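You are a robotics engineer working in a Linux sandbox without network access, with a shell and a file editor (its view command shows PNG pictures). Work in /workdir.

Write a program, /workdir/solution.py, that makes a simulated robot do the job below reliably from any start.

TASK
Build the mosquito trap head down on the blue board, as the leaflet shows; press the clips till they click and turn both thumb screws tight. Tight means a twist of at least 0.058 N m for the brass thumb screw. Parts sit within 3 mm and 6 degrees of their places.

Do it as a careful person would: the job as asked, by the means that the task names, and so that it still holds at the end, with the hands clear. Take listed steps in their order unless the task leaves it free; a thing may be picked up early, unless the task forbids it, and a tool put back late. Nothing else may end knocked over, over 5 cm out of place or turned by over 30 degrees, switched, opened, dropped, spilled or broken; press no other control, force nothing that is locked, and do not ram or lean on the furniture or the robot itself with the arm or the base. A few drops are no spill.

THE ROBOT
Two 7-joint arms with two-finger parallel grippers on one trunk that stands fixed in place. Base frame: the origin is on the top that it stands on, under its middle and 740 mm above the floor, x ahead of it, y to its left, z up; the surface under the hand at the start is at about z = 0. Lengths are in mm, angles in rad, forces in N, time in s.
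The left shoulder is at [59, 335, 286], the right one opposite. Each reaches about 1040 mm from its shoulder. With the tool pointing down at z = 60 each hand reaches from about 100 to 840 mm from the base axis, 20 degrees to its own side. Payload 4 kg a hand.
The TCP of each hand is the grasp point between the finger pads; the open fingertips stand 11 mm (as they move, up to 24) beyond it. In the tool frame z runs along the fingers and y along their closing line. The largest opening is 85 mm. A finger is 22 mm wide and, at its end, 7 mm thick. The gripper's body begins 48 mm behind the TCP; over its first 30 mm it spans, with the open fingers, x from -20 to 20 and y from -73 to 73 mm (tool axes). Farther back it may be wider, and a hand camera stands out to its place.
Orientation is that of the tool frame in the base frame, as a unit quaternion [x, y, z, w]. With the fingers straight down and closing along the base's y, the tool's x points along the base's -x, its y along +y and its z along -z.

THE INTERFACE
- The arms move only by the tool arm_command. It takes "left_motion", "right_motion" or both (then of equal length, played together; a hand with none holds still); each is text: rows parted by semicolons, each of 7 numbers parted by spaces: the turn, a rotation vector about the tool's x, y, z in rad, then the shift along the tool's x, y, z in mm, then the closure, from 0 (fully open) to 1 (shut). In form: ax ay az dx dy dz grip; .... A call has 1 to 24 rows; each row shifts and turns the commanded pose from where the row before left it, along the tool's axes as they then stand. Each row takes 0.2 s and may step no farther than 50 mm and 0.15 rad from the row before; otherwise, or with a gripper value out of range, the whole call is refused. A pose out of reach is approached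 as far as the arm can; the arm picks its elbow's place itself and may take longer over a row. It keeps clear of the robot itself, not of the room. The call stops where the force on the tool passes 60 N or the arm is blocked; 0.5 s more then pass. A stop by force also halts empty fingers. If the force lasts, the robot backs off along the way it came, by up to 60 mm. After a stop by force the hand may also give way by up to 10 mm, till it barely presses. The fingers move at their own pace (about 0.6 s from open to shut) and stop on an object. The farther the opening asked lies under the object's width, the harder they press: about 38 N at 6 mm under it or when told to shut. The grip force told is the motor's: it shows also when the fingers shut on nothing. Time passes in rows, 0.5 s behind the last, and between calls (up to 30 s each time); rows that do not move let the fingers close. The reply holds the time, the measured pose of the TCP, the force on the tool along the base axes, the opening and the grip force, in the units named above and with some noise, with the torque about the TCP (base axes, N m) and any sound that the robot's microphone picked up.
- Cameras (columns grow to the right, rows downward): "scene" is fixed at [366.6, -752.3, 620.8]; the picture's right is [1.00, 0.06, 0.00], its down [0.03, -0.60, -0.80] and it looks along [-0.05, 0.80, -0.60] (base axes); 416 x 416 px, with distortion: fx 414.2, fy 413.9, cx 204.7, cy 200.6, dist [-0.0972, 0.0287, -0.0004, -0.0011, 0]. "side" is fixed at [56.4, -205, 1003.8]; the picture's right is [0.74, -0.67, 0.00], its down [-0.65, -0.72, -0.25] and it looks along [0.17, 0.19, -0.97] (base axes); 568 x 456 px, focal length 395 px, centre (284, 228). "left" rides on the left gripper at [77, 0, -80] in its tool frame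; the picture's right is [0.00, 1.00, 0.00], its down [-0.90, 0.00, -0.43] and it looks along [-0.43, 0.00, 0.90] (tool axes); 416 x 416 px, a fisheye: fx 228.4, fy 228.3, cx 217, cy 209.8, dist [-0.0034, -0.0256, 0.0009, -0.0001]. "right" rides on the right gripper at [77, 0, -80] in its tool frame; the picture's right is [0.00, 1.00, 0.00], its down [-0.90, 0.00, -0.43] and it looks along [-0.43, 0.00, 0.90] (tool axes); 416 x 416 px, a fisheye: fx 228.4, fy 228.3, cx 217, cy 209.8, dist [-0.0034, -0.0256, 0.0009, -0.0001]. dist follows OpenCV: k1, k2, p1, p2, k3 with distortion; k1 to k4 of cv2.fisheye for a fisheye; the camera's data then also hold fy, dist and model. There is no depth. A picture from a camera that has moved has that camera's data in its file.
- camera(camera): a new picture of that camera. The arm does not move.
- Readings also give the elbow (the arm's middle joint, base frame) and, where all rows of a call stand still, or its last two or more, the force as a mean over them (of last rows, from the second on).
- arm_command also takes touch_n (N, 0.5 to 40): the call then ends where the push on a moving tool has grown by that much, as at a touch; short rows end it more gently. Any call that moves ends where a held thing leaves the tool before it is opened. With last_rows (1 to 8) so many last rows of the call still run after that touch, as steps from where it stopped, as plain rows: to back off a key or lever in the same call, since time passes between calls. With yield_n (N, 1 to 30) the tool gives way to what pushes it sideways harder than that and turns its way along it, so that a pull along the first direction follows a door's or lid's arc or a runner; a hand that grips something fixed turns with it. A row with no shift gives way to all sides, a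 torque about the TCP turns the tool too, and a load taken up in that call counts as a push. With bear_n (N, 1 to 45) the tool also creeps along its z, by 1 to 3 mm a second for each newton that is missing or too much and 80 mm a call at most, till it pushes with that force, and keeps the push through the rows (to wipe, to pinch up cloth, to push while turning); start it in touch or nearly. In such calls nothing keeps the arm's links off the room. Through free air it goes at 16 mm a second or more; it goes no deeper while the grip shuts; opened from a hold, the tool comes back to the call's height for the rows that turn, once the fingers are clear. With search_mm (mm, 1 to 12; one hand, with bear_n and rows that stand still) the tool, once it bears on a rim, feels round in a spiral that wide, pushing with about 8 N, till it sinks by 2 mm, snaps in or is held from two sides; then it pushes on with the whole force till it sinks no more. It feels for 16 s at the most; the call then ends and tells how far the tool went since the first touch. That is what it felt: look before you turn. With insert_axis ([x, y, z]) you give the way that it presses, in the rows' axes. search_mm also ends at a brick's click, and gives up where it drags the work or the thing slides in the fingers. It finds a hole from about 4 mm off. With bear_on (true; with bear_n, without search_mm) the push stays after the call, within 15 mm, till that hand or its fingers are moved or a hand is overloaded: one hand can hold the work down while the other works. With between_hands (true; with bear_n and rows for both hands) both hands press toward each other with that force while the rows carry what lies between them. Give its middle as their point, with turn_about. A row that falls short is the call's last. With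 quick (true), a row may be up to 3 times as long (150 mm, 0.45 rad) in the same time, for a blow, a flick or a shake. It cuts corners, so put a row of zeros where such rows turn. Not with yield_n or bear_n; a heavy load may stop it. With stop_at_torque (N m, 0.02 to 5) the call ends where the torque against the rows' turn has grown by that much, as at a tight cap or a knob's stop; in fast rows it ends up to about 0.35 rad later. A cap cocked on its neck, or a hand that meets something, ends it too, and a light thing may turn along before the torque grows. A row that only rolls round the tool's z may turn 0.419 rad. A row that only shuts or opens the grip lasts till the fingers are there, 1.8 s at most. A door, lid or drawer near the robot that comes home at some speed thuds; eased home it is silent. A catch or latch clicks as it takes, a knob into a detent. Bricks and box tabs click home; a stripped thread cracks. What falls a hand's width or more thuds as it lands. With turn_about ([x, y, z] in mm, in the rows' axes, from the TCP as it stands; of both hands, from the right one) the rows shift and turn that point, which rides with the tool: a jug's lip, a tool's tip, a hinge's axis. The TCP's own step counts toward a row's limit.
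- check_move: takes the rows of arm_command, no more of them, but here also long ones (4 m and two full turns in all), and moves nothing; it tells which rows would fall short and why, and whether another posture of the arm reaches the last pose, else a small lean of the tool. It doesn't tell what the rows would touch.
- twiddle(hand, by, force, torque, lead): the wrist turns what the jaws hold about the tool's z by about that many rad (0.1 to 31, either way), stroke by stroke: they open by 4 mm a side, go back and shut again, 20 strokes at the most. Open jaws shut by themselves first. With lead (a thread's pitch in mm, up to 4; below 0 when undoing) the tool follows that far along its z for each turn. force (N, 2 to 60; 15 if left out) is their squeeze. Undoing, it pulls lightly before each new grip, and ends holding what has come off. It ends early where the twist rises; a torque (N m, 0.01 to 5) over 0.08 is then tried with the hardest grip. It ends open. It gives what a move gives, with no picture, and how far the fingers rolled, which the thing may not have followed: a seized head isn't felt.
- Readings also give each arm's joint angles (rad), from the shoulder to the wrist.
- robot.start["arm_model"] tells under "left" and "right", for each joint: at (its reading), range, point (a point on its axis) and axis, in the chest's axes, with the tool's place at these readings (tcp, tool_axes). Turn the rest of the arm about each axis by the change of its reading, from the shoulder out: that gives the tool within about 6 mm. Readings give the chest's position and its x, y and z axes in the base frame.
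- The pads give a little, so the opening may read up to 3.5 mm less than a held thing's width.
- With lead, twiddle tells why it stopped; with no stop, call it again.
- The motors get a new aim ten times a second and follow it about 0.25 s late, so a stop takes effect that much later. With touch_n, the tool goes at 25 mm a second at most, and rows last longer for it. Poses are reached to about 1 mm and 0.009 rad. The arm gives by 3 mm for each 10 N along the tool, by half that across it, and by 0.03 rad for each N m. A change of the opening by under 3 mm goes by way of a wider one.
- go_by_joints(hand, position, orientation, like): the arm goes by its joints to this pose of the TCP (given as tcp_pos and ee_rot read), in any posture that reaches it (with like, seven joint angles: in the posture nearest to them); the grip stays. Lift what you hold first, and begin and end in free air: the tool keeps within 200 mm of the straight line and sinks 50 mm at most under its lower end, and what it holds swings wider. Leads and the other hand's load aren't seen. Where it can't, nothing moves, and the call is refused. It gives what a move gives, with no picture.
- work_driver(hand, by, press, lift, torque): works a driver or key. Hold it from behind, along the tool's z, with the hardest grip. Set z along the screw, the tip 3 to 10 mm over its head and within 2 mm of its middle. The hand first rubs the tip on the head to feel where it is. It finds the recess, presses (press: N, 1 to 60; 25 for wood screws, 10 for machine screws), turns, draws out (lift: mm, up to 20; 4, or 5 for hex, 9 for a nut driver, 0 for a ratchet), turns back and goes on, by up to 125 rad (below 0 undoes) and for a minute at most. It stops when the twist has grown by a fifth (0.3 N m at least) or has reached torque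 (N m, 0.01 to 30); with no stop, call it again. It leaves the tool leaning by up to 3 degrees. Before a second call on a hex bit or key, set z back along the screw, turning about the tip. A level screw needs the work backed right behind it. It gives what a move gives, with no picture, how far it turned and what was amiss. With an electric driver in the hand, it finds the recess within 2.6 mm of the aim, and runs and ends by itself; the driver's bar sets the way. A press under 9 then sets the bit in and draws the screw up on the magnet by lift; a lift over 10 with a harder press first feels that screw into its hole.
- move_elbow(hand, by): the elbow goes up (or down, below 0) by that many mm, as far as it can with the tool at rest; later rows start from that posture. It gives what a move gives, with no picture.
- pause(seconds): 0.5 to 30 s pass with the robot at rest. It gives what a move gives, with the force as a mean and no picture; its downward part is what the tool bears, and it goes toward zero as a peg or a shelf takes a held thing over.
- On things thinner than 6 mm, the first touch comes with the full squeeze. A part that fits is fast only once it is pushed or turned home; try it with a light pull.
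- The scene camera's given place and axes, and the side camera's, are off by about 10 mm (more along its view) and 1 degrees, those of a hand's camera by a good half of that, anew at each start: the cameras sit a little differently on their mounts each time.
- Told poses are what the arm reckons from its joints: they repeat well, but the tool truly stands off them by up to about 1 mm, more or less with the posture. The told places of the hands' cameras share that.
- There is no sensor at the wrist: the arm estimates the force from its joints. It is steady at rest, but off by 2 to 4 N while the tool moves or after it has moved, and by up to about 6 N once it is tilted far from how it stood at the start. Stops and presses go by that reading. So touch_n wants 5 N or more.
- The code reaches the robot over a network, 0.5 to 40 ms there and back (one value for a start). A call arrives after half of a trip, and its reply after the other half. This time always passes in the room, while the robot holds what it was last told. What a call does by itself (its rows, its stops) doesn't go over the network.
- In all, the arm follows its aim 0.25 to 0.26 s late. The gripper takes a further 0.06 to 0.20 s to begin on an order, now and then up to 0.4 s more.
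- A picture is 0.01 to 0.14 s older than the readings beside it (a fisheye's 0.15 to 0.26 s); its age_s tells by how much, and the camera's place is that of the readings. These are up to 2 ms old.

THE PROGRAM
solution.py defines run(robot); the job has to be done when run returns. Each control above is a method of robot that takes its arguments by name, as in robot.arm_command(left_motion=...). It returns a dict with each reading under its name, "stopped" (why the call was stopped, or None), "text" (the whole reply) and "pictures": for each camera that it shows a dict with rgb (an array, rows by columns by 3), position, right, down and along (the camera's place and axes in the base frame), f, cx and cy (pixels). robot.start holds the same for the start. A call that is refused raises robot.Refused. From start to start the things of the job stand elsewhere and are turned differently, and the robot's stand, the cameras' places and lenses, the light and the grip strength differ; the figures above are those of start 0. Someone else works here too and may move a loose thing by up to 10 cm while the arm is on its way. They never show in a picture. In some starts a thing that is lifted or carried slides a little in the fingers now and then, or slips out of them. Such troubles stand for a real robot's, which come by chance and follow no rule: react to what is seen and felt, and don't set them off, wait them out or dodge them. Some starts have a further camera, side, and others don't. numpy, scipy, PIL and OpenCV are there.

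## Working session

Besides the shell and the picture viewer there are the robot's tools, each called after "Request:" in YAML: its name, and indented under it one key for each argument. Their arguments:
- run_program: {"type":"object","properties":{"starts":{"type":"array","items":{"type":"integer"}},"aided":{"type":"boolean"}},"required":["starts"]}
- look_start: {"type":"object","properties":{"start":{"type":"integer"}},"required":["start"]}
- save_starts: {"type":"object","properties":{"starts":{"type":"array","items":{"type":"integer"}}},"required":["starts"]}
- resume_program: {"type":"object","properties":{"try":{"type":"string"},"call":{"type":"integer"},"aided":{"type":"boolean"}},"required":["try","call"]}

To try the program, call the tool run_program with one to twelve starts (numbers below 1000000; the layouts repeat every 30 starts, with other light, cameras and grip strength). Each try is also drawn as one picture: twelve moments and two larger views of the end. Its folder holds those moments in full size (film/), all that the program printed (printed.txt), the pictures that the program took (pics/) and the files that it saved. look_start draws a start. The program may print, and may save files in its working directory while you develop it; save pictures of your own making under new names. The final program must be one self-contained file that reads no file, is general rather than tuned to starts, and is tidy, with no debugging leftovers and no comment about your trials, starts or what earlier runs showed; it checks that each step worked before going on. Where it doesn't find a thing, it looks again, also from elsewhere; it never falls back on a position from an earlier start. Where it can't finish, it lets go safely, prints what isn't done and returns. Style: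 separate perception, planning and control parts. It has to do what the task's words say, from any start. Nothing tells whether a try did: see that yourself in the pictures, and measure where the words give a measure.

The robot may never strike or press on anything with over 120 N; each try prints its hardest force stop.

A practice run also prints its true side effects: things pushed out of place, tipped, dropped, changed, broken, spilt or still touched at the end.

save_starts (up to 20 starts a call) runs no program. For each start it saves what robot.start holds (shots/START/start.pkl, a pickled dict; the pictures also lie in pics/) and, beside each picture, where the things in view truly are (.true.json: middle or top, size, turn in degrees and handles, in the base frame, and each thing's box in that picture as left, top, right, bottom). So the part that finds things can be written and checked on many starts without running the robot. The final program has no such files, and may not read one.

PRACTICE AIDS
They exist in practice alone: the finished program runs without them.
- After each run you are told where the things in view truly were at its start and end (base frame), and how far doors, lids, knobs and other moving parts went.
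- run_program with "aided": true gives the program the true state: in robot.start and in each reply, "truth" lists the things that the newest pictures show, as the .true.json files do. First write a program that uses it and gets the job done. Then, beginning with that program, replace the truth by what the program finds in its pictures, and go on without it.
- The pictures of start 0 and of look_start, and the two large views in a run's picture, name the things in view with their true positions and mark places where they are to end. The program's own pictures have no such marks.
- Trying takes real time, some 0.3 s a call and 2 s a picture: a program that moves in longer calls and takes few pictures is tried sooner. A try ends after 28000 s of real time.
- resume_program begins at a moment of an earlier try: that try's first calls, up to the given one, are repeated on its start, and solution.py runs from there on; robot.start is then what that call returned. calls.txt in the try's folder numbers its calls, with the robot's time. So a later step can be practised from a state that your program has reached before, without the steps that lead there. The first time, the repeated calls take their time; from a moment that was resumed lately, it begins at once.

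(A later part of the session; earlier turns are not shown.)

Request:
resume_program:
  try: "004_start0"
  call: 42

```text
start 0: the program ran to its end; ended at 51 s after 6 calls; force stops 0; side effects: none; picture: runs/006_start0/film.png
truly, at the start (base frame, mm): small square fan middle [360.0, 312.0, 20.0], turned -90.0 degrees; funnel cover middle [280.0, -238.0, 42.0], turned -90.0 degrees; lithium cell middle [248.0, 152.0, 21.0], turned -90.0 degrees; round led disc middle [330.0, 169.0, 22.0], turned -90.0 degrees; purple light dome middle [470.0, 42.0, 25.0], turned -90.0 degrees; side post middle [265.0, 232.0, 30.0], turned -90.0 degrees; side post middle [265.0, 277.0, 30.0], turned -90.0 degrees; fan housing middle [445.0, 212.0, 31.0], turned -90.0 degrees; brass thumb screw middle [475.0, -18.0, 31.0], turned -90.0 degrees; brass thumb screw middle [475.0, -68.0, 31.0], turned -90.0 degrees; grey catch cage middle [435.0, -178.0, 41.0], turned -90.0 degrees; studded bottom plate middle [435.0, -321.0, 22.0], turned -90.0 degrees; rubber foot middle [238.0, -333.0, 19.0], turned -90.0 degrees; rubber foot middle [272.0, -369.0, 19.0], turned -90.0 degrees; rubber foot middle [306.0, -333.0, 19.0], turned -90.0 degrees; rubber foot middle [340.0, -369.0, 19.0], turned -90.0 degrees
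truly, at the end (base frame, mm): small square fan middle [360.0, 312.0, 20.0], turned -90.0 degrees; funnel cover middle [280.0, -238.0, 42.0], turned -90.0 degrees; lithium cell middle [248.0, 152.0, 21.0], turned -90.0 degrees; round led disc middle [330.0, 169.0, 22.0], turned -90.0 degrees; purple light dome middle [470.0, 42.0, 25.0], turned -90.0 degrees; side post middle [265.0, 232.0, 30.0], turned -90.0 degrees; side post middle [265.0, 277.0, 30.0], turned -90.0 degrees; fan housing middle [445.0, 212.0, 31.0], turned -90.0 degrees; brass thumb screw middle [475.0, -18.0, 31.0], turned -90.0 degrees; brass thumb screw middle [475.0, -68.0, 31.0], turned -90.0 degrees; grey catch cage middle [435.0, -178.0, 41.0], turned -90.0 degrees; studded bottom plate middle [435.0, -321.0, 22.0], turned -90.0 degrees; rubber foot middle [238.0, -333.0, 19.0], turned -90.0 degrees; rubber foot middle [272.0, -369.0, 19.0], turned -90.0 degrees; rubber foot middle [306.0, -333.0, 19.0], turned -90.0 degrees; rubber foot middle [340.0, -369.0, 19.0], turned -90.0 degrees
clock: 45.4
left_tcp_pos: [267.2, 293.4, 81.1]
left_ee_rot: [-0.686, 0.698, -0.149, -0.142]
left_contact_force: [0.7, -0.9, -1.1]
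left_torque: [-0.02, 0.13, -0.06]
left_grip_width: 85.1
left_finger_force: 0.1
left_joint angles: [-1.171, 0.702, -1.093, 2.527, 0.579, 0.375, 1.208]
left_elbow: [156.1, 580.0, 611.1]
right_tcp_pos: [400.1, -420.1, 300.6]
right_ee_rot: [0.0, 1.0, 0.001, 0.001]
right_contact_force: [-0.6, 1.4, -0.9]
right_torque: [-0.26, -0.07, 0.03]
right_grip_width: 85.1
right_finger_force: 0.1
right_joint angles: [-1.278, 0.489, -1.492, 1.723, 0.494, 1.398, 2.845]
right_elbow: [105.1, -517.1, 660.0]
left joints allow a turn about the tool's z of: [3.142, -5.061]
the left upper arm leant on something, up to 83 N
chest position: [-0.1, 0.2, 285.8]
chest axes: [[1.0, 0.0001, 0.0], [-0.0001, 1.0, 0.0], [0.0, 0.0, 1.0]]
hardest press of base, trunk or arm so far: 80 N
stops so far: 1
stopped in row 1 (left hand): the arm was blocked (upper arm on something outside); the commanded pose is now the measured one
right go [ 420. -150.  330.] err [-0.6  0.  -0.2] [-0.08  0.14 -0.02] F [-0.2  0.8 -0.5] w 85.1 t 48.4 None []
right go [ 420. -150.  360.] err [ -1.1   0.1 -10.9] [-13.9    2.5  -15.42] F [-0.3 -0.1 -1.9] w 85.1 t 51.2 None []
```

```bash
cd /workdir; d=$(ls -d runs/* | tail -1); ls $d/pics/*.png; grep -E 'left_(joint|elbow|tcp)' $d/printed.txt; python3 -c "
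from PIL import Image; import glob,numpy as np
fs=sorted(glob.glob('$d/pics/*.png'))[-4:]
Image.fromarray(np.hstack([np.array(Image.open(f).convert('RGB'))[:416] for f in fs])).save('v.png')"
```

```text
runs/006_start0/pics/051_scene.png
runs/006_start0/pics/052_side.png
runs/006_start0/pics/054_right.png
runs/006_start0/pics/057_right.png
left_tcp_pos: [267.2, 293.4, 81.1]
left_joint angles: [-1.171, 0.702, -1.093, 2.527, 0.579, 0.375, 1.208]
left_elbow: [156.1, 580.0, 611.1]
```

View /workdir/v.png

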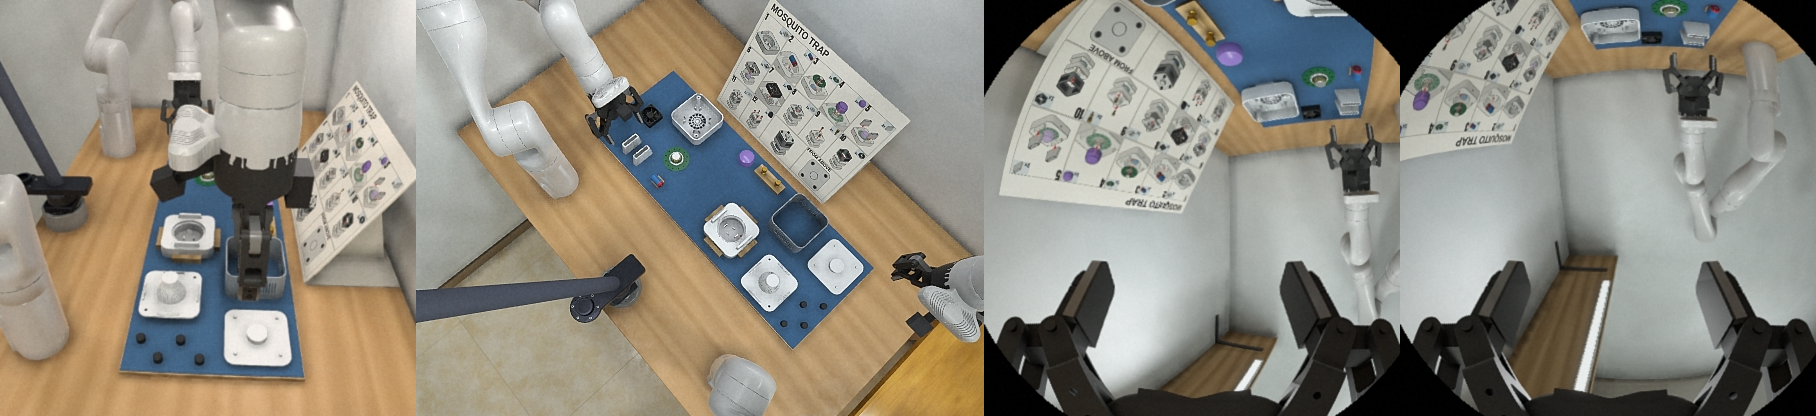

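```bash
cd /workdir && cat > dev/ctl1.py <<'EOF'
import numpy as np
from scipy.spatial.transform import Rotation as Rot
DOWN=np.diag([-1.,1,-1])
def orient(yaw=0,pitch=0,roll=0):
    return Rot.from_euler('z',yaw,degrees=True).as_matrix()@Rot.from_euler('y',-pitch,degrees=True).as_matrix()@Rot.from_euler('x',roll,degrees=True).as_matrix()@DOWN
def tip(w): return min(24.,11+np.sqrt(57.15**2-(w/2-4.9)**2)-43)
class Hand:
    def __init__(s,robot,name):
        s.robot=robot;s.name=name;s.r=robot.start
        s.grip=max(0,1-s.w/85) if s.r[name+'_finger_force']<5 else max(0,min(1,1-(s.w-8)/85))
        s.sync()
    def sync(s): s.cp,s.cR=s.p,s.R
    @property
    def p(s): return np.array(s.r[s.name+'_tcp_pos'])
    @property
    def R(s): return Rot.from_quat(s.r[s.name+'_ee_rot']).as_matrix()
    @property
    def F(s): return np.array(s.r[s.name+'_contact_force'])
    @property
    def w(s): return s.r[s.name+'_grip_width']
    def log(s,tag):
        known=('clock','left_','right_','chest','left joints','right joints')
        extra=[l for l in s.r['text'].split('\n') if not l.startswith(known)]
        print(f"{s.r['clock']:6.1f} {s.name[0]} {tag:8s}",s.p,'e',np.round(s.p-s.cp,1),np.round(np.degrees(Rot.from_matrix(s.R@s.cR.T).as_rotvec()),1),'F',s.F,'w',s.w,s.r[s.name+'_finger_force'],'el',int(s.r[s.name+'_elbow'][1]),extra or '')
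    def rows(s,p1,R1,step):
        p0,R0=s.cp,s.cR
        rv=Rot.from_matrix(R0.T@R1).as_rotvec()
        n=int(max(1,np.ceil(np.linalg.norm(p1-p0)/step),np.ceil(np.linalg.norm(rv)/.145)))
        out=[];R=R0
        for i in range(n):
            out.append([*(rv/n),*(R.T@(p1-p0)/n),s.grip]); R=R@Rot.from_rotvec(rv/n).as_matrix()
        s.cp,s.cR=p1,R1
        return out
    def send(s,rows,tag='',**kw):
        for i in range(0,len(rows),24):
            s.r=s.robot.arm_command(**{s.name+'_motion':'; '.join(' '.join(f'{v:.5f}' for v in r) for r in rows[i:i+24])},**kw)
            if s.r['stopped']: break
        s.log(tag)
        if s.r['stopped'] or 'bear_n' in kw: s.sync()
        return s.r
    def still(s,n): return [[0]*6+[s.grip]]*n
    def go(s,*ps,R=None,step=45,still=0,tag='go',**kw):
        rows=[]
        for p in ps: rows+=s.rows(np.array(p,float),s.cR if R is None else R,step)
        return s.send(rows+s.still(still),tag,**kw)
    def dz(s,d,step=45,**kw): return s.go(s.cp+[0,0,d],step=step,**kw)
    def open(s,w):
        s.grip=float(np.clip(1-w/85,0,1)); return s.send(s.still(1),'grip')
    def snap(s): return s.robot.camera(camera=s.name)['pictures'][s.name]
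    def travel(s,p,R,z=150):
        z=max(z,p[2]); rows=[]
        if s.cp[2]<z: rows+=s.rows(np.r_[s.cp[:2],z],s.cR,45)
        rows+=s.rows(np.r_[p[:2],z],R,45)
        if p[2]<z: rows+=s.rows(np.array(p,float),R,30)
        s.send(rows+s.still(2),'travel')
    def home(s,p,yaw=0):
        sg=1 if s.name=='left' else -1
        j1=-np.arctan2(p[1]-sg*333,p[0]-60)*sg
        like=[j1,.4,0,1.8,0,1.,np.pi/2-sg*j1-np.radians(yaw)]
        s.r=s.robot.go_by_joints(hand=s.name,position=list(map(float,p)),orientation=Rot.from_matrix(orient(yaw)).as_quat().tolist(),like=like)
        s.sync(); s.log('home'); print(np.round(like,2),s.r[s.name+'_joint angles'])
    def cam(s,at,R,dist,z=150):
        along=R@np.array([-0.43,0,0.903]); c=np.array(at)-along*dist
        s.travel(c-R@np.array([77,0,-80.]),R,z)
        return s.snap()
    def push(s,F,**kw):
        return s.send(s.still(10),f'bear{F}',bear_n=F,**kw)
HX,HY=300.,-78.
EOF
cat dev/ctl1.py > solution.py; cat >> solution.py <<'EOF'
def run(robot):
    L=Hand(robot,'left');R=Hand(robot,'right')
    R.home([400,-350,280]); L.home([400,150,280])
    # finger length
    L.open(0); L.travel([380,50,50],orient(0)); L.dz(-25,step=1.5,touch_n=8,tag='touch0'); L.dz(15)
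    L.open(50); L.dz(-22,step=1.5,touch_n=8,tag='touch50'); L.dz(15)
    L.open(85); L.dz(-30,step=1.5,touch_n=8,tag='touch85'); L.dz(15)
    # cell
    L.open(32); L.travel([248,152,75],orient(90)); L.snap()
    L.go([248,152,21-3+24],step=10,still=1); L.open(8); L.snap()
    L.travel([HX,HY,85],orient(90),120); L.snap()
    L.go([HX,HY,58],step=10,still=1); L.snap()
    L.dz(-14,step=1,touch_n=8); L.snap()
    L.open(26); L.dz(40,still=2); L.snap()
    L.open(0); L.go([HX,HY,65],step=10,still=1); L.dz(-12,step=1,touch_n=6); L.push(15); L.push(25); L.dz(40,still=2); L.open(85); L.snap()
    # disc
    L.open(45); L.travel([330,169,85],orient(0),120); L.snap()
    L.go([330,169,22+24],step=10,still=1); L.open(8); L.snap()
    L.travel([HX,HY,90],orient(0),120); L.snap()
    L.dz(-24,step=1,touch_n=8); L.push(15); L.push(25);L.snap()
    L.open(45); L.dz(40,still=2); L.snap()
    # dome
    L.open(65); L.travel([470,42,85],orient(0),130); L.snap()
    L.go([470,42,20+22.5],step=10,still=1); L.open(34); L.snap()
    L.travel([HX,HY,100],orient(90),130); L.snap()
    L.go([HX,HY,82],step=10,still=1)
    L.dz(-20,step=1,touch_n=8); L.push(15); L.push(25);L.snap()
    L.open(60); L.dz(50,still=2); L.snap()
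EOF
cat > dev/last.py <<'EOF'
"montage of the hand pictures of a run: last.py [run] [first] [count]"
import sys,glob,numpy as np,cv2
from PIL import Image
d=sorted(glob.glob('/workdir/runs/'+(sys.argv[1] if len(sys.argv)>1 else '')+'*'))[-1]
fs=[f for f in sorted(glob.glob(d+'/pics/*.png'),key=lambda f:int(f.split('/')[-1].split('_')[0])) if '/000_' not in f]
if len(sys.argv)>2:
    if ',' in sys.argv[2]: fs=[f for f in fs if int(f.split('/')[-1].split('_')[0]) in eval(sys.argv[2])]
    else: fs=fs[int(sys.argv[2]):][:int(sys.argv[3]) if len(sys.argv)>3 else 99]
ims=[]
for f in fs:
    a=np.array(Image.open(f).convert('RGB'))[90:370,72:352].copy(); cv2.putText(a,f.split('/')[-1][:-4],(2,12),0,.45,(255,255,0),1); ims.append(a)
nc=5
while len(ims)%nc: ims.append(ims[0]*0)
Image.fromarray(np.vstack([np.hstack(ims[i:i+nc]) for i in range(0,len(ims),nc)])).save('/workdir/v.png')
EOF
```

```text
(no output)
```

Request:
run_program:
  starts: [0]

```text
start 0: the program ran to its end; ended at 97 s after 66 calls; force stops 0; side effects: none; picture: runs/007_start0/film.png
truly, at the start (base frame, mm): small square fan middle [360.0, 312.0, 20.0], turned -90.0 degrees; funnel cover middle [280.0, -238.0, 42.0], turned -90.0 degrees; lithium cell middle [248.0, 152.0, 21.0], turned -90.0 degrees; round led disc middle [330.0, 169.0, 22.0], turned -90.0 degrees; purple light dome middle [470.0, 42.0, 25.0], turned -90.0 degrees; side post middle [265.0, 232.0, 30.0], turned -90.0 degrees; side post middle [265.0, 277.0, 30.0], turned -90.0 degrees; fan housing middle [445.0, 212.0, 31.0], turned -90.0 degrees; brass thumb screw middle [475.0, -18.0, 31.0], turned -90.0 degrees; brass thumb screw middle [475.0, -68.0, 31.0], turned -90.0 degrees; grey catch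 cage middle [435.0, -178.0, 41.0], turned -90.0 degrees; studded bottom plate middle [435.0, -321.0, 22.0], turned -90.0 degrees; rubber foot middle [238.0, -333.0, 19.0], turned -90.0 degrees; rubber foot middle [272.0, -369.0, 19.0], turned -90.0 degrees; rubber foot middle [306.0, -333.0, 19.0], turned -90.0 degrees; rubber foot middle [340.0, -369.0, 19.0], turned -90.0 degrees
truly, at the end (base frame, mm): small square fan middle [360.0, 312.0, 20.0], turned -90.0 degrees; funnel cover middle [280.0, -238.0, 42.0], turned -90.0 degrees; lithium cell middle [300.0, -78.0, 25.0], turned -90.0 degrees; round led disc middle [301.0, -79.0, 46.0], turned -90.0 degrees; purple light dome middle [301.0, -79.0, 52.0], turned 1.0 degrees; side post middle [265.0, 232.0, 30.0], turned -90.0 degrees; side post middle [265.0, 277.0, 30.0], turned -90.0 degrees; fan housing middle [445.0, 212.0, 31.0], turned -90.0 degrees; brass thumb screw middle [475.0, -18.0, 31.0], turned -90.0 degrees; brass thumb screw middle [475.0, -68.0, 31.0], turned -90.0 degrees; grey catch cage middle [435.0, -178.0, 41.0], turned -90.0 degrees; studded bottom plate middle [435.0, -321.0, 22.0], turned -90.0 degrees; rubber foot middle [238.0, -333.0, 19.0], turned -90.0 degrees; rubber foot middle [272.0, -369.0, 19.0], turned -90.0 degrees; rubber foot middle [306.0, -333.0, 19.0], turned -90.0 degrees; rubber foot middle [340.0, -369.0, 19.0], turned -90.0 degrees
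   [328.7 170.   35.7] e [ -1.3   1.  -10.3] [0.  0.3 0. ] F [-3.  -0.4  9.3] w 45.6 1.4 el 332 
  60.9 l grip     [329.  169.1  37. ] e [-1.   0.1 -9. ] [ 0.  -0.1 -0.2] F [-2.3 -1.  13. ] w 38.4 37.7 el 329 
  63.6 l travel   [299.1 -77.   77.8] e [ -0.9   1.  -12.2] [0.  0.2 0. ] F [-1.  -0.9 -0.5] w 38.4 37.3 el 175 
  68.4 l go       [299.1 -77.5  61.2] e [-0.9  0.5 -4.8] [0.  0.2 0. ] F [-1.2  0.3  1.2] w 38.4 36.8 el 167 ['heard: snap', "stopped in row 21 (left hand): the force on the tool changed by as much as was asked; the commanded pose now lies on the row's line, as far along as the tool got"]
  71.0 l bear15   [299.2 -77.7  61.2] e [ 0.1 -0.2  0. ] [ 0.  -0.1  0. ] F [-2.8  2.4 14.7] w 38.4 37.2 el 167 
  73.5 l bear25   [299.4 -78.1  61. ] e [ 0.2 -0.4 -0.2] [ 0.  -0.2  0. ] F [-3.9  6.  25.3] w 38.4 37.7 el 166 
  74.8 l grip     [299.  -77.6  60.9] e [-0.4  0.5 -0.1] [0.  0.1 0. ] F [-0.7  0.7 -0.4] w 45.1 0.0 el 167 
  75.9 l go       [299.6 -77.3  89.2] e [  0.2   0.8 -11.8] [0.  0.1 0. ] F [-0.4 -0.3 -0.7] w 45.1 0.0 el 178 
  77.0 l grip     [299.6 -77.3  89.2] e [  0.2   0.8 -11.8] [0.  0.1 0. ] F [-0.8 -0.3 -0.9] w 65.2 0.1 el 178 
  79.5 l travel   [469.5  42.6  72.6] e [ -0.5   0.6 -12.4] [ 0.   0.3 -0.1] F [ 0.3 -0.7 -0.3] w 65.2 0.0 el 290 
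  81.2 l go       [470.   40.5  34.5] e [ 0.  -1.5 -8. ] [-0.8  0.2 -0.2] F [-1.7 -0.4  9.6] w 66.1 2.8 el 282 
  82.3 l grip     [470.3  35.   38.8] e [ 0.3 -7.  -3.7] [-1.5 -0.1 -0.5] F [-2.8 -7.1 14.9] w 44.0 33.0 el 281 
  86.0 l travel   [299.6 -76.6  88.2] e [ -0.4   1.4 -11.8] [-0.2  0.2 -0.2] F [-0.3 -1.1  0.3] w 44.0 32.8 el 150 
  87.2 l go       [299.9 -77.   69.9] e [ -0.1   1.  -12.1] [-0.2  0.2 -0.2] F [-1.4 -0.1  0.1] w 44.0 33.3 el 140 
  89.5 l go       [300.  -77.5  65.4] e [0.  0.5 3.4] [-0.2 -0.3 -0.2] F [-1.9 -0.1  0.4] w 44.0 33.0 el 137 ['heard: snap', "stopped in row 9 (left hand): the force on the tool changed by as much as was asked; the commanded pose now lies on the row's line, as far along as the tool got"]
  92.0 l bear15   [300.6 -78.   64.8] e [ 0.6 -0.5 -0.6] [-0.2  0.2 -0. ] F [-1.7  3.  15.7] w 44.0 32.7 el 137 ['heard: pop']
  94.5 l bear25   [300.7 -79.2  60.3] e [ 0.1 -1.2 -4.5] [-0.2  0.1 -0.2] F [-4.   4.4 25.6] w 44.0 32.9 el 134 
  96.0 l grip     [300.6 -79.1  60.3] e [-0.1  0.1  0. ] [ 0.1  0.1 -0. ] F [-1.7 -0.6  0.5] w 59.9 0.0 el 136 
  97.3 l go       [300.  -77.3  98.4] e [ -0.7   1.9 -11.9] [ 0.6  0.1 -0. ] F [-0.1 -0.6 -0.2] w 59.9 0.0 el 153
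```

```bash
cd /workdir; d=$(ls -d runs/* | tail -1); cut -c1-330 $d/printed.txt; python3 dev/last.py
```

```text
   2.4 r home     [ 399.6 -350.3  280. ] e [0. 0. 0.] [0. 0. 0.] F [0.1 1.6 1.5] w 85.1 0.0 el -457 
[-0.05  0.4   0.    1.8   0.    1.    1.52] [-1.068, 0.353, -1.312, 1.806, 0.358, 1.26, 2.805]
   3.7 l home     [399.7 150.3 279.8] e [0. 0. 0.] [0. 0. 0.] F [0.4 0.5 0. ] w 85.1 0.0 el 370 
[0.49 0.4  0.   1.8  0.   1.   1.08] [-0.237, 0.356, -0.977, 1.684, 0.309, 1.265, 2.335]
   5.6 l grip     [399.8 150.4 279.6] e [ 0.1  0.1 -0.2] [0. 0. 0.] F [ 0.   0.7 -0.2] w 0.0 30.2 el 370 
   8.1 l travel   [380.4  49.9  50.1] e [ 0.4 -0.1  0.1] [0.  0.  0.1] F [-0.8 -0.7  0. ] w 0.0 30.0 el 258 
  11.2 l touch0   [380.   49.3  35.7] e [ 0.  -0.7 10.7] [0. 0. 0.] F [-0.5 -1.8  0.6] w 0.0 27.9 el 249 ["stopped in row 13 (left hand): the force on the tool changed by as much as was asked; the commanded pose now lies on the row's line, as far along as the tool got"]
  11.9 l go       [381.   50.2  51.1] e [1.  0.9 0.4] [ 0.  -0.1  0.1] F [-1.7  0.2 -0.9] w 0.0 30.6 el 259 
  13.0 l grip     [380.   50.   50.9] e [0.  0.7 0.2] [0.  0.  0.1] F [-1.8 -0.8 -0.7] w 49.6 0.0 el 258 
  16.7 l touch50  [380.9  49.7  32.8] e [0.9 0.4 4.1] [0.  0.  0.1] F [-0.5 -0.7  1.4] w 49.6 0.0 el 250 ["stopped in row 15 (left hand): the force on the tool changed by as much as was asked; the commanded pose now lies on the row's line, as far along as the tool got"]
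  17.4 l go       [380.2  49.9  47.7] e [-0.7  0.2 -0.1] [-0.1 -0.1 -0. ] F [-1.3 -0.5 -1. ] w 49.6 0.0 el 257 
  18.6 l grip     [380.2  49.9  47.6] e [-0.7  0.2 -0.2] [-0.1 -0.1 -0. ] F [-0.8 -0.4 -1.2] w 85.1 0.1 el 257 
  23.1 l touch85  [380.5  49.4  22.5] e [-0.4 -0.3  4.7] [0. 0. 0.] F [-0.6 -0.9  1.7] w 85.1 0.2 el 243 ["stopped in row 20 (left hand): the force on the tool changed by as much as was asked; the commanded pose now lies on the row's line, as far along as the tool got"]
  23.8 l go       [379.6  49.7  37.3] e [-0.9  0.3 -0.2] [-0.1 -0.1 -0. ] F [-1.6  0.3 -0.6] w 85.1 0.0 el 252 
  25.1 l grip     [380.4  49.4  37.6] e [-0.1  0.   0.1] [-0.1 -0.1 -0. ] F [-0.8 -0.2  0.2] w 32.5 0.0 el 251 
  29.4 l travel   [247.5 153.1  75.3] e [-0.5  1.1  0.3] [ 0.1  0.1 -0.1] F [-1.2 -1.1  0.3] w 32.5 0.1 el 265 
  30.9 l go       [247.9 152.8  42. ] e [-0.1  0.8  0. ] [ 0.1  0.1 -0.1] F [-1.7 -0.5  0.7] w 32.5 0.1 el 227 
  32.0 l grip     [247.9 152.8  42. ] e [-0.1  0.8  0. ] [ 0.1  0.1 -0.1] F [-1.8  0.1  0.7] w 17.6 29.0 el 227 
  34.9 l travel   [299.8 -77.8  85.3] e [-0.2  0.2  0.3] [ 0.1  0.1 -0.1] F [-1.8  0.5 -0.7] w 17.6 28.9 el 148 
  36.3 l go       [299.5 -77.6  58.2] e [-0.5  0.4  0.2] [ 0.1  0.1 -0.1] F [0.1 0.6 0.1] w 17.6 29.5 el 135 
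  39.3 l go       [300.1 -77.   50.5] e [0.1 1.  6.5] [ 0.1  0.1 -0.1] F [-0.3 -0.5  0.9] w 17.6 28.8 el 130 ["stopped in row 13 (left hand): the force on the tool changed by as much as was asked; the commanded pose now lies on the row's line, as far along as the tool got"]
  40.2 l grip     [300.1 -77.1  50.4] e [ 0.  -0.1 -0.1] [0. 0. 0.] F [-0.1 -0.6  0.7] w 25.5 0.0 el 130 
  41.3 l go       [299.4 -77.1  90.6] e [-0.7 -0.1  0.1] [0. 0. 0.] F [-0.6 -1.3 -1.5] w 25.5 0.1 el 151 
  42.4 l grip     [299.4 -77.1  90.5] e [-0.7 -0.1  0. ] [0. 0. 0.] F [-0.7 -0.7 -1.4] w 0.0 30.6 el 151 
  43.7 l go       [299.5 -78.1  65.1] e [-0.5 -0.1  0.1] [0. 0. 0.] F [-0.5  0.2  0.8] w 0.0 30.6 el 138 
  45.7 l go       [299.6 -78.5  62.1] e [-0.4 -0.5  9.1] [0. 0. 0.] F [0.3 0.1 0.4] w 0.0 28.1 el 136 ["stopped in row 7 (left hand): the force on the tool changed by as much as was asked; the commanded pose now lies on the row's line, as far along as the tool got"]
  48.2 l bear15   [300.3 -78.9  56.7] e [ 0.7 -0.4 -5.4] [-0.1 -0.2 -0.1] F [-1.5  3.5 14.6] w 0.0 28.0 el 132 ['heard: snap']
  50.7 l bear25   [300.4 -79.4  56.4] e [ 0.1 -0.5 -0.3] [0. 0. 0.] F [-4.   6.6 24.8] w 0.0 27.9 el 132 
  51.8 l go       [299.6 -78.5  84.2] e [ -0.8   0.9 -12.2] [0.1 0.2 0. ] F [-0.7  0.2 -0.7] w 0.0 30.5 el 146 
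  53.1 l grip     [299.5 -78.7  84. ] e [ -0.9   0.7 -12.4] [0.1 0.2 0. ] F [-0.5 -0.1 -0.5] w 85.1 0.0 el 146 
  54.2 l grip     [299.5 -78.7  84. ] e [ -0.9   0.7 -12.4] [0.1 0.2 0. ] F [-0.6  0.  -0.5] w 45.1 0.0 el 146 
  57.9 l travel   [329.1 170.1  72.5] e [ -0.9   1.1 -12.5] [0.  0.3 0. ] F [-0.9  0.   0.1] w 45.1 0.0 el 357 
  59.4 l go       [328.7 170.   35.7] e [ -1.3   1.  -10.3] [0.  0.3 0. ] F [-3.  -0.4  9.3] w 45.6 1.4 el 332 
  60.9 l grip     [329.  169.1  37. ] e [-1.   0.1 -9. ] [ 0.  -0.1 -0.2] F [-2.3 -1.  13. ] w 38.4 37.7 el 329 
  63.6 l travel   [299.1 -77.   77.8] e [ -0.9   1.  -12.2] [0.  0.2 0. ] F [-1.  -0.9 -0.5] w 38.4 37.3 el 175 
  68.4 l go       [299.1 -77.5  61.2] e [-0.9  0.5 -4.8] [0.  0.2 0. ] F [-1.2  0.3  1.2] w 38.4 36.8 el 167 ['heard: snap', "stopped in row 21 (left hand): the force on the tool changed by as much as was asked; the commanded pose now lies on the row's line, as far along as the tool got"]
  71.0 l bear15   [299.2 -77.7  61.2] e [ 0.1 -0.2  0. ] [ 0.  -0.1  0. ] F [-2.8  2.4 14.7] w 38.4 37.2 el 167 
  73.5 l bear25   [299.4 -78.1  61. ] e [ 0.2 -0.4 -0.2] [ 0.  -0.2  0. ] F [-3.9  6.  25.3] w 38.4 37.7 el 166 
  74.8 l grip     [299.  -77.6  60.9] e [-0.4  0.5 -0.1] [0.  0.1 0. ] F [-0.7  0.7 -0.4] w 45.1 0.0 el 167 
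  75.9 l go       [299.6 -77.3  89.2] e [  0.2   0.8 -11.8] [0.  0.1 0. ] F [-0.4 -0.3 -0.7] w 45.1 0.0 el 178 
  77.0 l grip     [299.6 -77.3  89.2] e [  0.2   0.8 -11.8] [0.  0.1 0. ] F [-0.8 -0.3 -0.9] w 65.2 0.1 el 178 
  79.5 l travel   [469.5  42.6  72.6] e [ -0.5   0.6 -12.4] [ 0.   0.3 -0.1] F [ 0.3 -0.7 -0.3] w 65.2 0.0 el 290 
  81.2 l go       [470.   40.5  34.5] e [ 0.  -1.5 -8. ] [-0.8  0.2 -0.2] F [-1.7 -0.4  9.6] w 66.1 2.8 el 282 
  82.3 l grip     [470.3  35.   38.8] e [ 0.3 -7.  -3.7] [-1.5 -0.1 -0.5] F [-2.8 -7.1 14.9] w 44.0 33.0 el 281 
  86.0 l travel   [299.6 -76.6  88.2] e [ -0.4   1.4 -11.8] [-0.2  0.2 -0.2] F [-0.3 -1.1  0.3] w 44.0 32.8 el 150 
  87.2 l go       [299.9 -77.   69.9] e [ -0.1   1.  -12.1] [-0.2  0.2 -0.2] F [-1.4 -0.1  0.1] w 44.0 33.3 el 140 
  89.5 l go       [300.  -77.5  65.4] e [0.  0.5 3.4] [-0.2 -0.3 -0.2] F [-1.9 -0.1  0.4] w 44.0 33.0 el 137 ['heard: snap', "stopped in row 9 (left hand): the force on the tool changed by as much as was asked; the commanded pose now lies on the row's line, as far along as the tool got"]
  92.0 l bear15   [300.6 -78.   64.8] e [ 0.6 -0.5 -0.6] [-0.2  0.2 -0. ] F [-1.7  3.  15.7] w 44.0 32.7 el 137 ['heard: pop']
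  94.5 l bear25   [300.7 -79.2  60.3] e [ 0.1 -1.2 -4.5] [-0.2  0.1 -0.2] F [-4.   4.4 25.6] w 44.0 32.9 el 134 
  96.0 l grip     [300.6 -79.1  60.3] e [-0.1  0.1  0. ] [ 0.1  0.1 -0. ] F [-1.7 -0.6  0.5] w 59.9 0.0 el 136 
  97.3 l go       [300.  -77.3  98.4] e [ -0.7   1.9 -11.9] [ 0.6  0.1 -0. ] F [-0.1 -0.6 -0.2] w 59.9 0.0 el 153 
```

View /workdir/v.png

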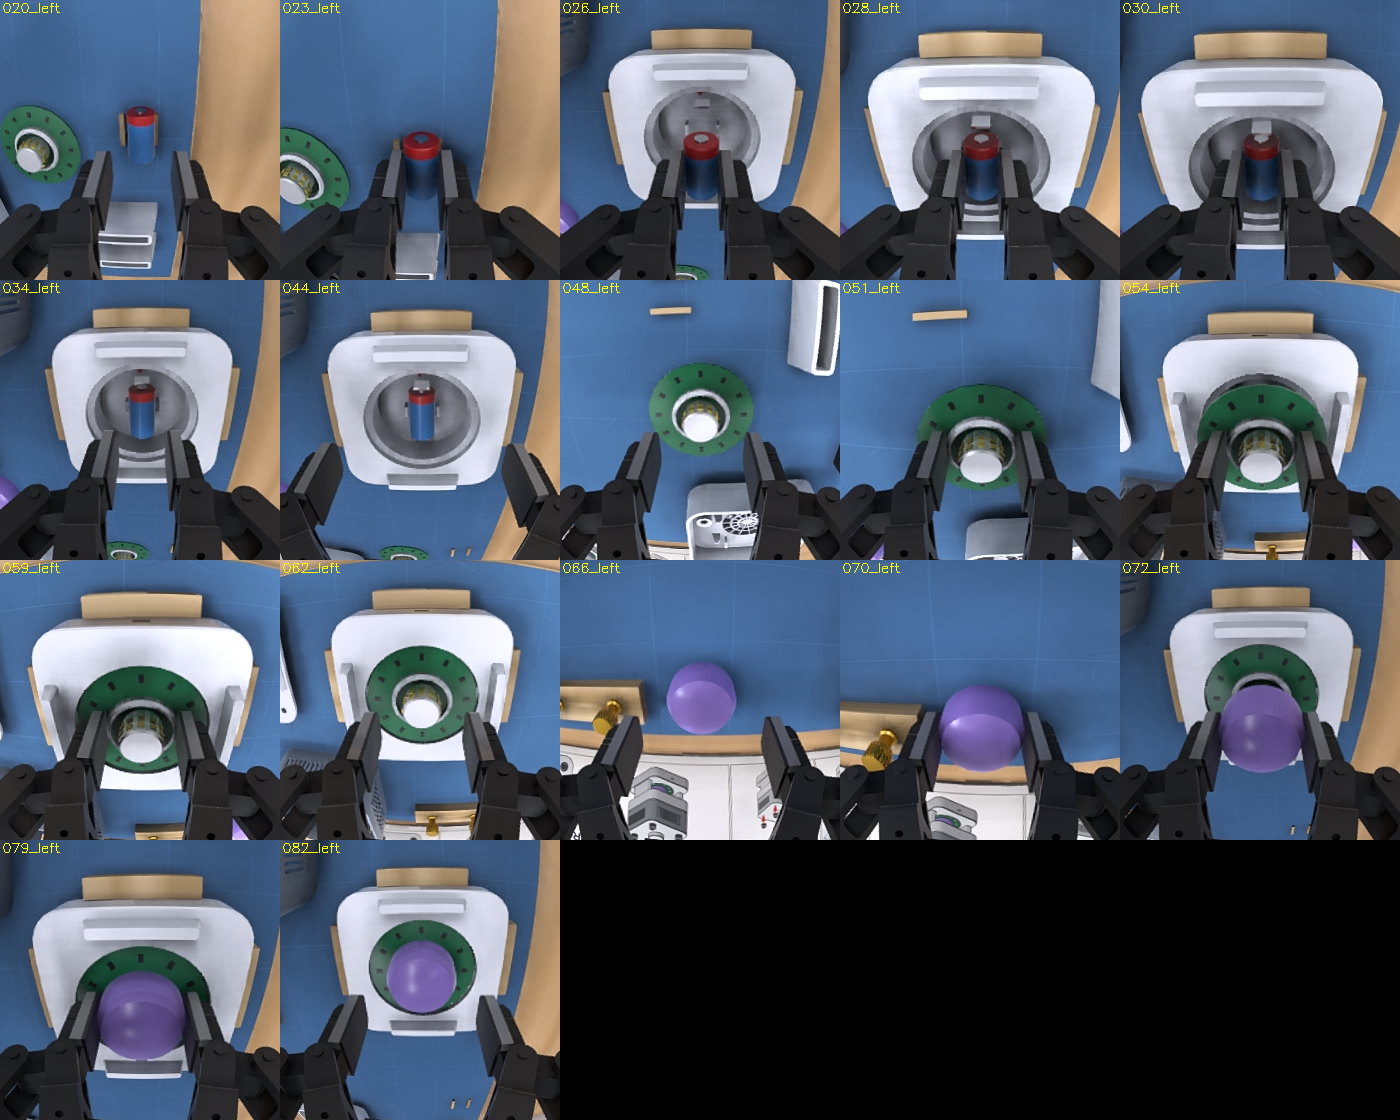

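```bash
cd /workdir && python3 - <<'EOF'
s=open('dev/ctl1.py').read()
s=s.replace("def tip(w): return min(24.,11+np.sqrt(57.15**2-(w/2-4.9)**2)-43)","def tip(w): return 10.3+np.sqrt(57.15**2-(w/2-4.9)**2)-43")
s=s.replace("if not l.startswith(known)]","if not l.startswith(known)]; extra=[l[:17] if 'as much as was asked' in l else l for l in extra]")
s=s.replace("        s.log(tag)\n","        if tag not in ('grip','q') or s.r['stopped'] or 'heard' in s.r['text'] or s.r[s.name+'_finger_force']>5: s.log(tag)\n")
s=s.replace("HX,HY=","""    def press(s,*Fs,d=22):
        for F in Fs: s.dz(-d,step=1,touch_n=F,tag=f'press{F}')
    def pull(s,d=2.5): s.dz(d,step=1,still=2,tag='pull'); s.dz(-d,tag='q')
    def pick(s,xy,zt,w,R,wide=14,z=130):
        s.open(min(85,w+wide)); p=np.r_[xy,zt]-R[:,2]*tip(w); s.travel(p+[0,0,35],R,z); s.snap()
        s.go(p,step=10,still=1); s.open(max(0,w-10))
    def bring(s,xy,zt,w,R,z=130,h=14):
        p=np.r_[xy,zt]-R[:,2]*tip(w); s.travel(p+[0,0,h],R,z); s.snap(); s.dz(6-h,step=5,tag='q')
    def leave(s,w,h=45):
        s.open(w); s.dz(h,still=2,tag='q'); s.snap()
HX,HY=""")
open('dev/ctl1.py','w').write(s)
EOF
cat dev/ctl1.py > solution.py; cat >> solution.py <<'EOF'
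def run(robot):
    L=Hand(robot,'left');R=Hand(robot,'right')
    R.go([400,-350,280]); L.r=robot.move_elbow(hand='left',by=100); L.sync(); L.log('elb')
    O=orient(90)
    L.pick([248,152],18,18,O); L.bring([HX,HY],23,18,O,h=25); L.press(6); L.leave(26)
    L.open(0); L.go([HX,HY,66],step=10); L.press(6,9,12,15); L.dz(40,still=2); L.snap()
    O=orient(0)
    L.pick([330,169],21,22,O); L.bring([HX,HY],45,22,O); L.press(5,8,11,14); L.pull(); L.leave(40)
    L.pick([470,42],22,44,orient(90)); L.bring([HX,HY],48,44,orient(90),h=28); L.dz(-2); L.press(5); L.pull(); L.press(8); L.pull(); L.press(12); L.pull(); L.press(16); L.pull(); L.press(22); L.pull(); L.leave(60)
    O=orient(0,-12)
    for y0,y1 in ((232,HY-46),(277,HY+46)):
        L.pick([265,y0],35,14,O,wide=12); L.bring([HX,y1],63,14,O,h=20); L.dz(2); L.press(5,8,12,16); L.pull(); L.leave(26)
    O=orient(0)
    L.pick([445,212-53.7],36,2.5,O,wide=18); L.travel([HX+20,HY+100,150],O,150)
    R.cam([HX+20,HY+150,100],orient(75,45),230,z=200)
    R.travel([400,-350,280],orient(0),200)
    L.bring([HX,HY-53.7],92,2.5,O,z=150,h=20); L.dz(2); L.press(5,8,12); L.leave(20)
    L.open(0); L.travel([HX,HY,115],O,150); L.press(6,12,18,25,32); L.dz(60); L.open(85); L.dz(5,still=2); L.snap()
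EOF
```

```text
(no output)
```

Request:
run_program:
  starts: [0]

```text
start 0: the program ran to its end; ended at 191 s after 132 calls; force stops 0; side effects: none; picture: runs/008_start0/film.png
truly, at the start (base frame, mm): small square fan middle [360.0, 312.0, 20.0], turned -90.0 degrees; funnel cover middle [280.0, -238.0, 42.0], turned -90.0 degrees; lithium cell middle [248.0, 152.0, 21.0], turned -90.0 degrees; round led disc middle [330.0, 169.0, 22.0], turned -90.0 degrees; purple light dome middle [470.0, 42.0, 25.0], turned -90.0 degrees; side post middle [265.0, 232.0, 30.0], turned -90.0 degrees; side post middle [265.0, 277.0, 30.0], turned -90.0 degrees; fan housing middle [445.0, 212.0, 31.0], turned -90.0 degrees; brass thumb screw middle [475.0, -18.0, 31.0], turned -90.0 degrees; brass thumb screw middle [475.0, -68.0, 31.0], turned -90.0 degrees; grey catch cage middle [435.0, -178.0, 41.0], turned -90.0 degrees; studded bottom plate middle [435.0, -321.0, 22.0], turned -90.0 degrees; rubber foot middle [238.0, -333.0, 19.0], turned -90.0 degrees; rubber foot middle [272.0, -369.0, 19.0], turned -90.0 degrees; rubber foot middle [306.0, -333.0, 19.0], turned -90.0 degrees; rubber foot middle [340.0, -369.0, 19.0], turned -90.0 degrees
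truly, at the end (base frame, mm): small square fan middle [360.0, 312.0, 20.0], turned -90.0 degrees; funnel cover middle [280.0, -238.0, 42.0], turned -90.0 degrees; lithium cell middle [301.0, -79.0, 25.0], turned -90.0 degrees; round led disc middle [300.0, -78.0, 47.0], turned -90.0 degrees; purple light dome middle [300.0, -78.0, 53.0], turned -90.0 degrees; side post middle [301.0, -125.0, 59.0], turned -90.0 degrees; side post middle [300.0, -33.0, 59.0], turned -90.0 degrees; fan housing middle [301.0, -79.0, 88.0], turned -90.0 degrees; brass thumb screw middle [475.0, -18.0, 31.0], turned -90.0 degrees; brass thumb screw middle [475.0, -68.0, 31.0], turned -90.0 degrees; grey catch cage middle [435.0, -178.0, 41.0], turned -90.0 degrees; studded bottom plate middle [435.0, -321.0, 22.0], turned -90.0 degrees; rubber foot middle [238.0, -333.0, 19.0], turned -90.0 degrees; rubber foot middle [272.0, -369.0, 19.0], turned -90.0 degrees; rubber foot middle [306.0, -333.0, 19.0], turned -90.0 degrees; rubber foot middle [340.0, -369.0, 19.0], turned -90.0 degrees
.1] F [-0.6 -0.4  0.4] w 20.7 0.1 el 354 
 148.3 l grip     [444.4 158.9  59.8] e [-0.6  0.6 -0.5] [-0.1  0.   0.1] F [-0.6 -1.2 -0.5] w 2.5 32.5 el 354 
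 150.6 l travel   [319.3  22.3 149.3] e [-0.7  0.3 -0.7] [-0.2  0.   0.1] F [-1.1 -0.3 -0.4] w 2.5 32.4 el 275 
 153.7 r travel   [292.4 -29.3 191.4] e [-0.2  0.9 16.6] [-0.1  0.3  0.2] F [-1.7  0.2 -0.3] w 85.1 0.0 el -400 ['right hand out of reach, approached as far as the arm can: row 12 (row 12: joint 4, 7 at its end (1 is at the shoulder); short by 17.0 mm and 0.0 rad)']
 157.8 r travel   [ 401.8 -348.2  297.6] e [ 1.8  1.8 17.6] [-0.2  0.1  0.1] F [-1.1  0.7  1.3] w 85.1 0.1 el -536 
 159.7 l travel   [ 300.6 -131.8  136.4] e [ 0.6 -0.1  0.1] [-0.2  0.   0.1] F [-1.3 -0.1 -0.9] w 2.5 32.1 el 151 
 160.8 l q        [ 300.6 -131.6  121.7] e [ 0.6  0.1 -0.6] [-0.1  0.   0.1] F [-0.4 -0.7 -1.1] w 2.5 32.4 el 147 
 161.5 l go       [ 300.7 -131.5  124. ] e [ 0.7  0.2 -0.3] [-0.2  0.   0.1] F [-0.2  0.  -1.5] w 2.5 32.7 el 148 
 164.1 l press5   [ 299.9 -131.5  117. ] e [-0.1  0.2 14.7] [0.  0.  0.2] F [-2.1  0.8  1.5] w 2.5 32.0 el 145 ['heard: snap', 'stopped in row 10']
 166.0 l press8   [ 300.  -131.8  117. ] e [ 0.1 -0.3 22. ] [-0.1 -0.   0.1] F [-1.7  0.6  0.7] w 2.5 31.9 el 145 ['stopped in row 7 ']
 168.1 l press12  [ 299.9 -131.8  116.9] e [-0.1  0.  21.9] [ 0.  -0.  -0.1] F [-1.3 -0.1  0.3] w 2.5 32.6 el 145 ['stopped in row 8 ']
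 171.4 l grip     [ 300.7 -131.4  161.5] e [ 0.8  0.4 -0.4] [0. 0. 0.] F [-1.1 -1.3  0.2] w 0.0 30.1 el 159 
 173.1 l travel   [300.7 -77.3 114.2] e [ 0.7  0.7 -0.8] [-0.1  0.   0.2] F [-1.2 -0.3  0.8] w 0.0 30.5 el 185 
 176.3 l press6   [301.1 -77.8 105. ] e [ 1.1  0.2 12. ] [-0.1  0.   0.2] F [-0.6  0.5  0.9] w 0.0 30.3 el 180 ['stopped in row 13']
 178.3 l press12  [301.  -77.9 105. ] e [-0.1 -0.1 22. ] [0. 0. 0.] F [-1.2 -0.3  1.6] w 0.0 28.0 el 180 ['stopped in row 7 ']
 180.8 l press18  [301.  -77.8 105. ] e [ 0.   0.1 22. ] [0. 0. 0.] F [-1.1 -1.   1.5] w 0.0 28.2 el 180 ['stopped in row 10']
 184.1 l press25  [301.1 -77.9 105. ] e [ 0.1 -0.1 22. ] [0. 0. 0.] F [ 0.  -0.9  2.3] w 0.0 27.8 el 180 ['stopped in row 14']
 188.1 l press32  [301.2 -77.9 105. ] e [ 0.1  0.  22. ] [0. 0. 0.] F [-0.5 -0.5  1.8] w 0.0 28.0 el 180 ['stopped in row 18']
 189.0 l go       [300.8 -77.9 164.6] e [-0.4  0.  -0.4] [-0.1 -0.1  0. ] F [-0.6 -1.5  0. ] w 0.0 30.0 el 202 
 191.4 l go       [300.4 -78.3 169.7] e [-0.8 -0.4 -0.3] [-0.  -0.  -0.1] F [-0.9  0.3 -0.3] w 85.1 0.0 el 203
```

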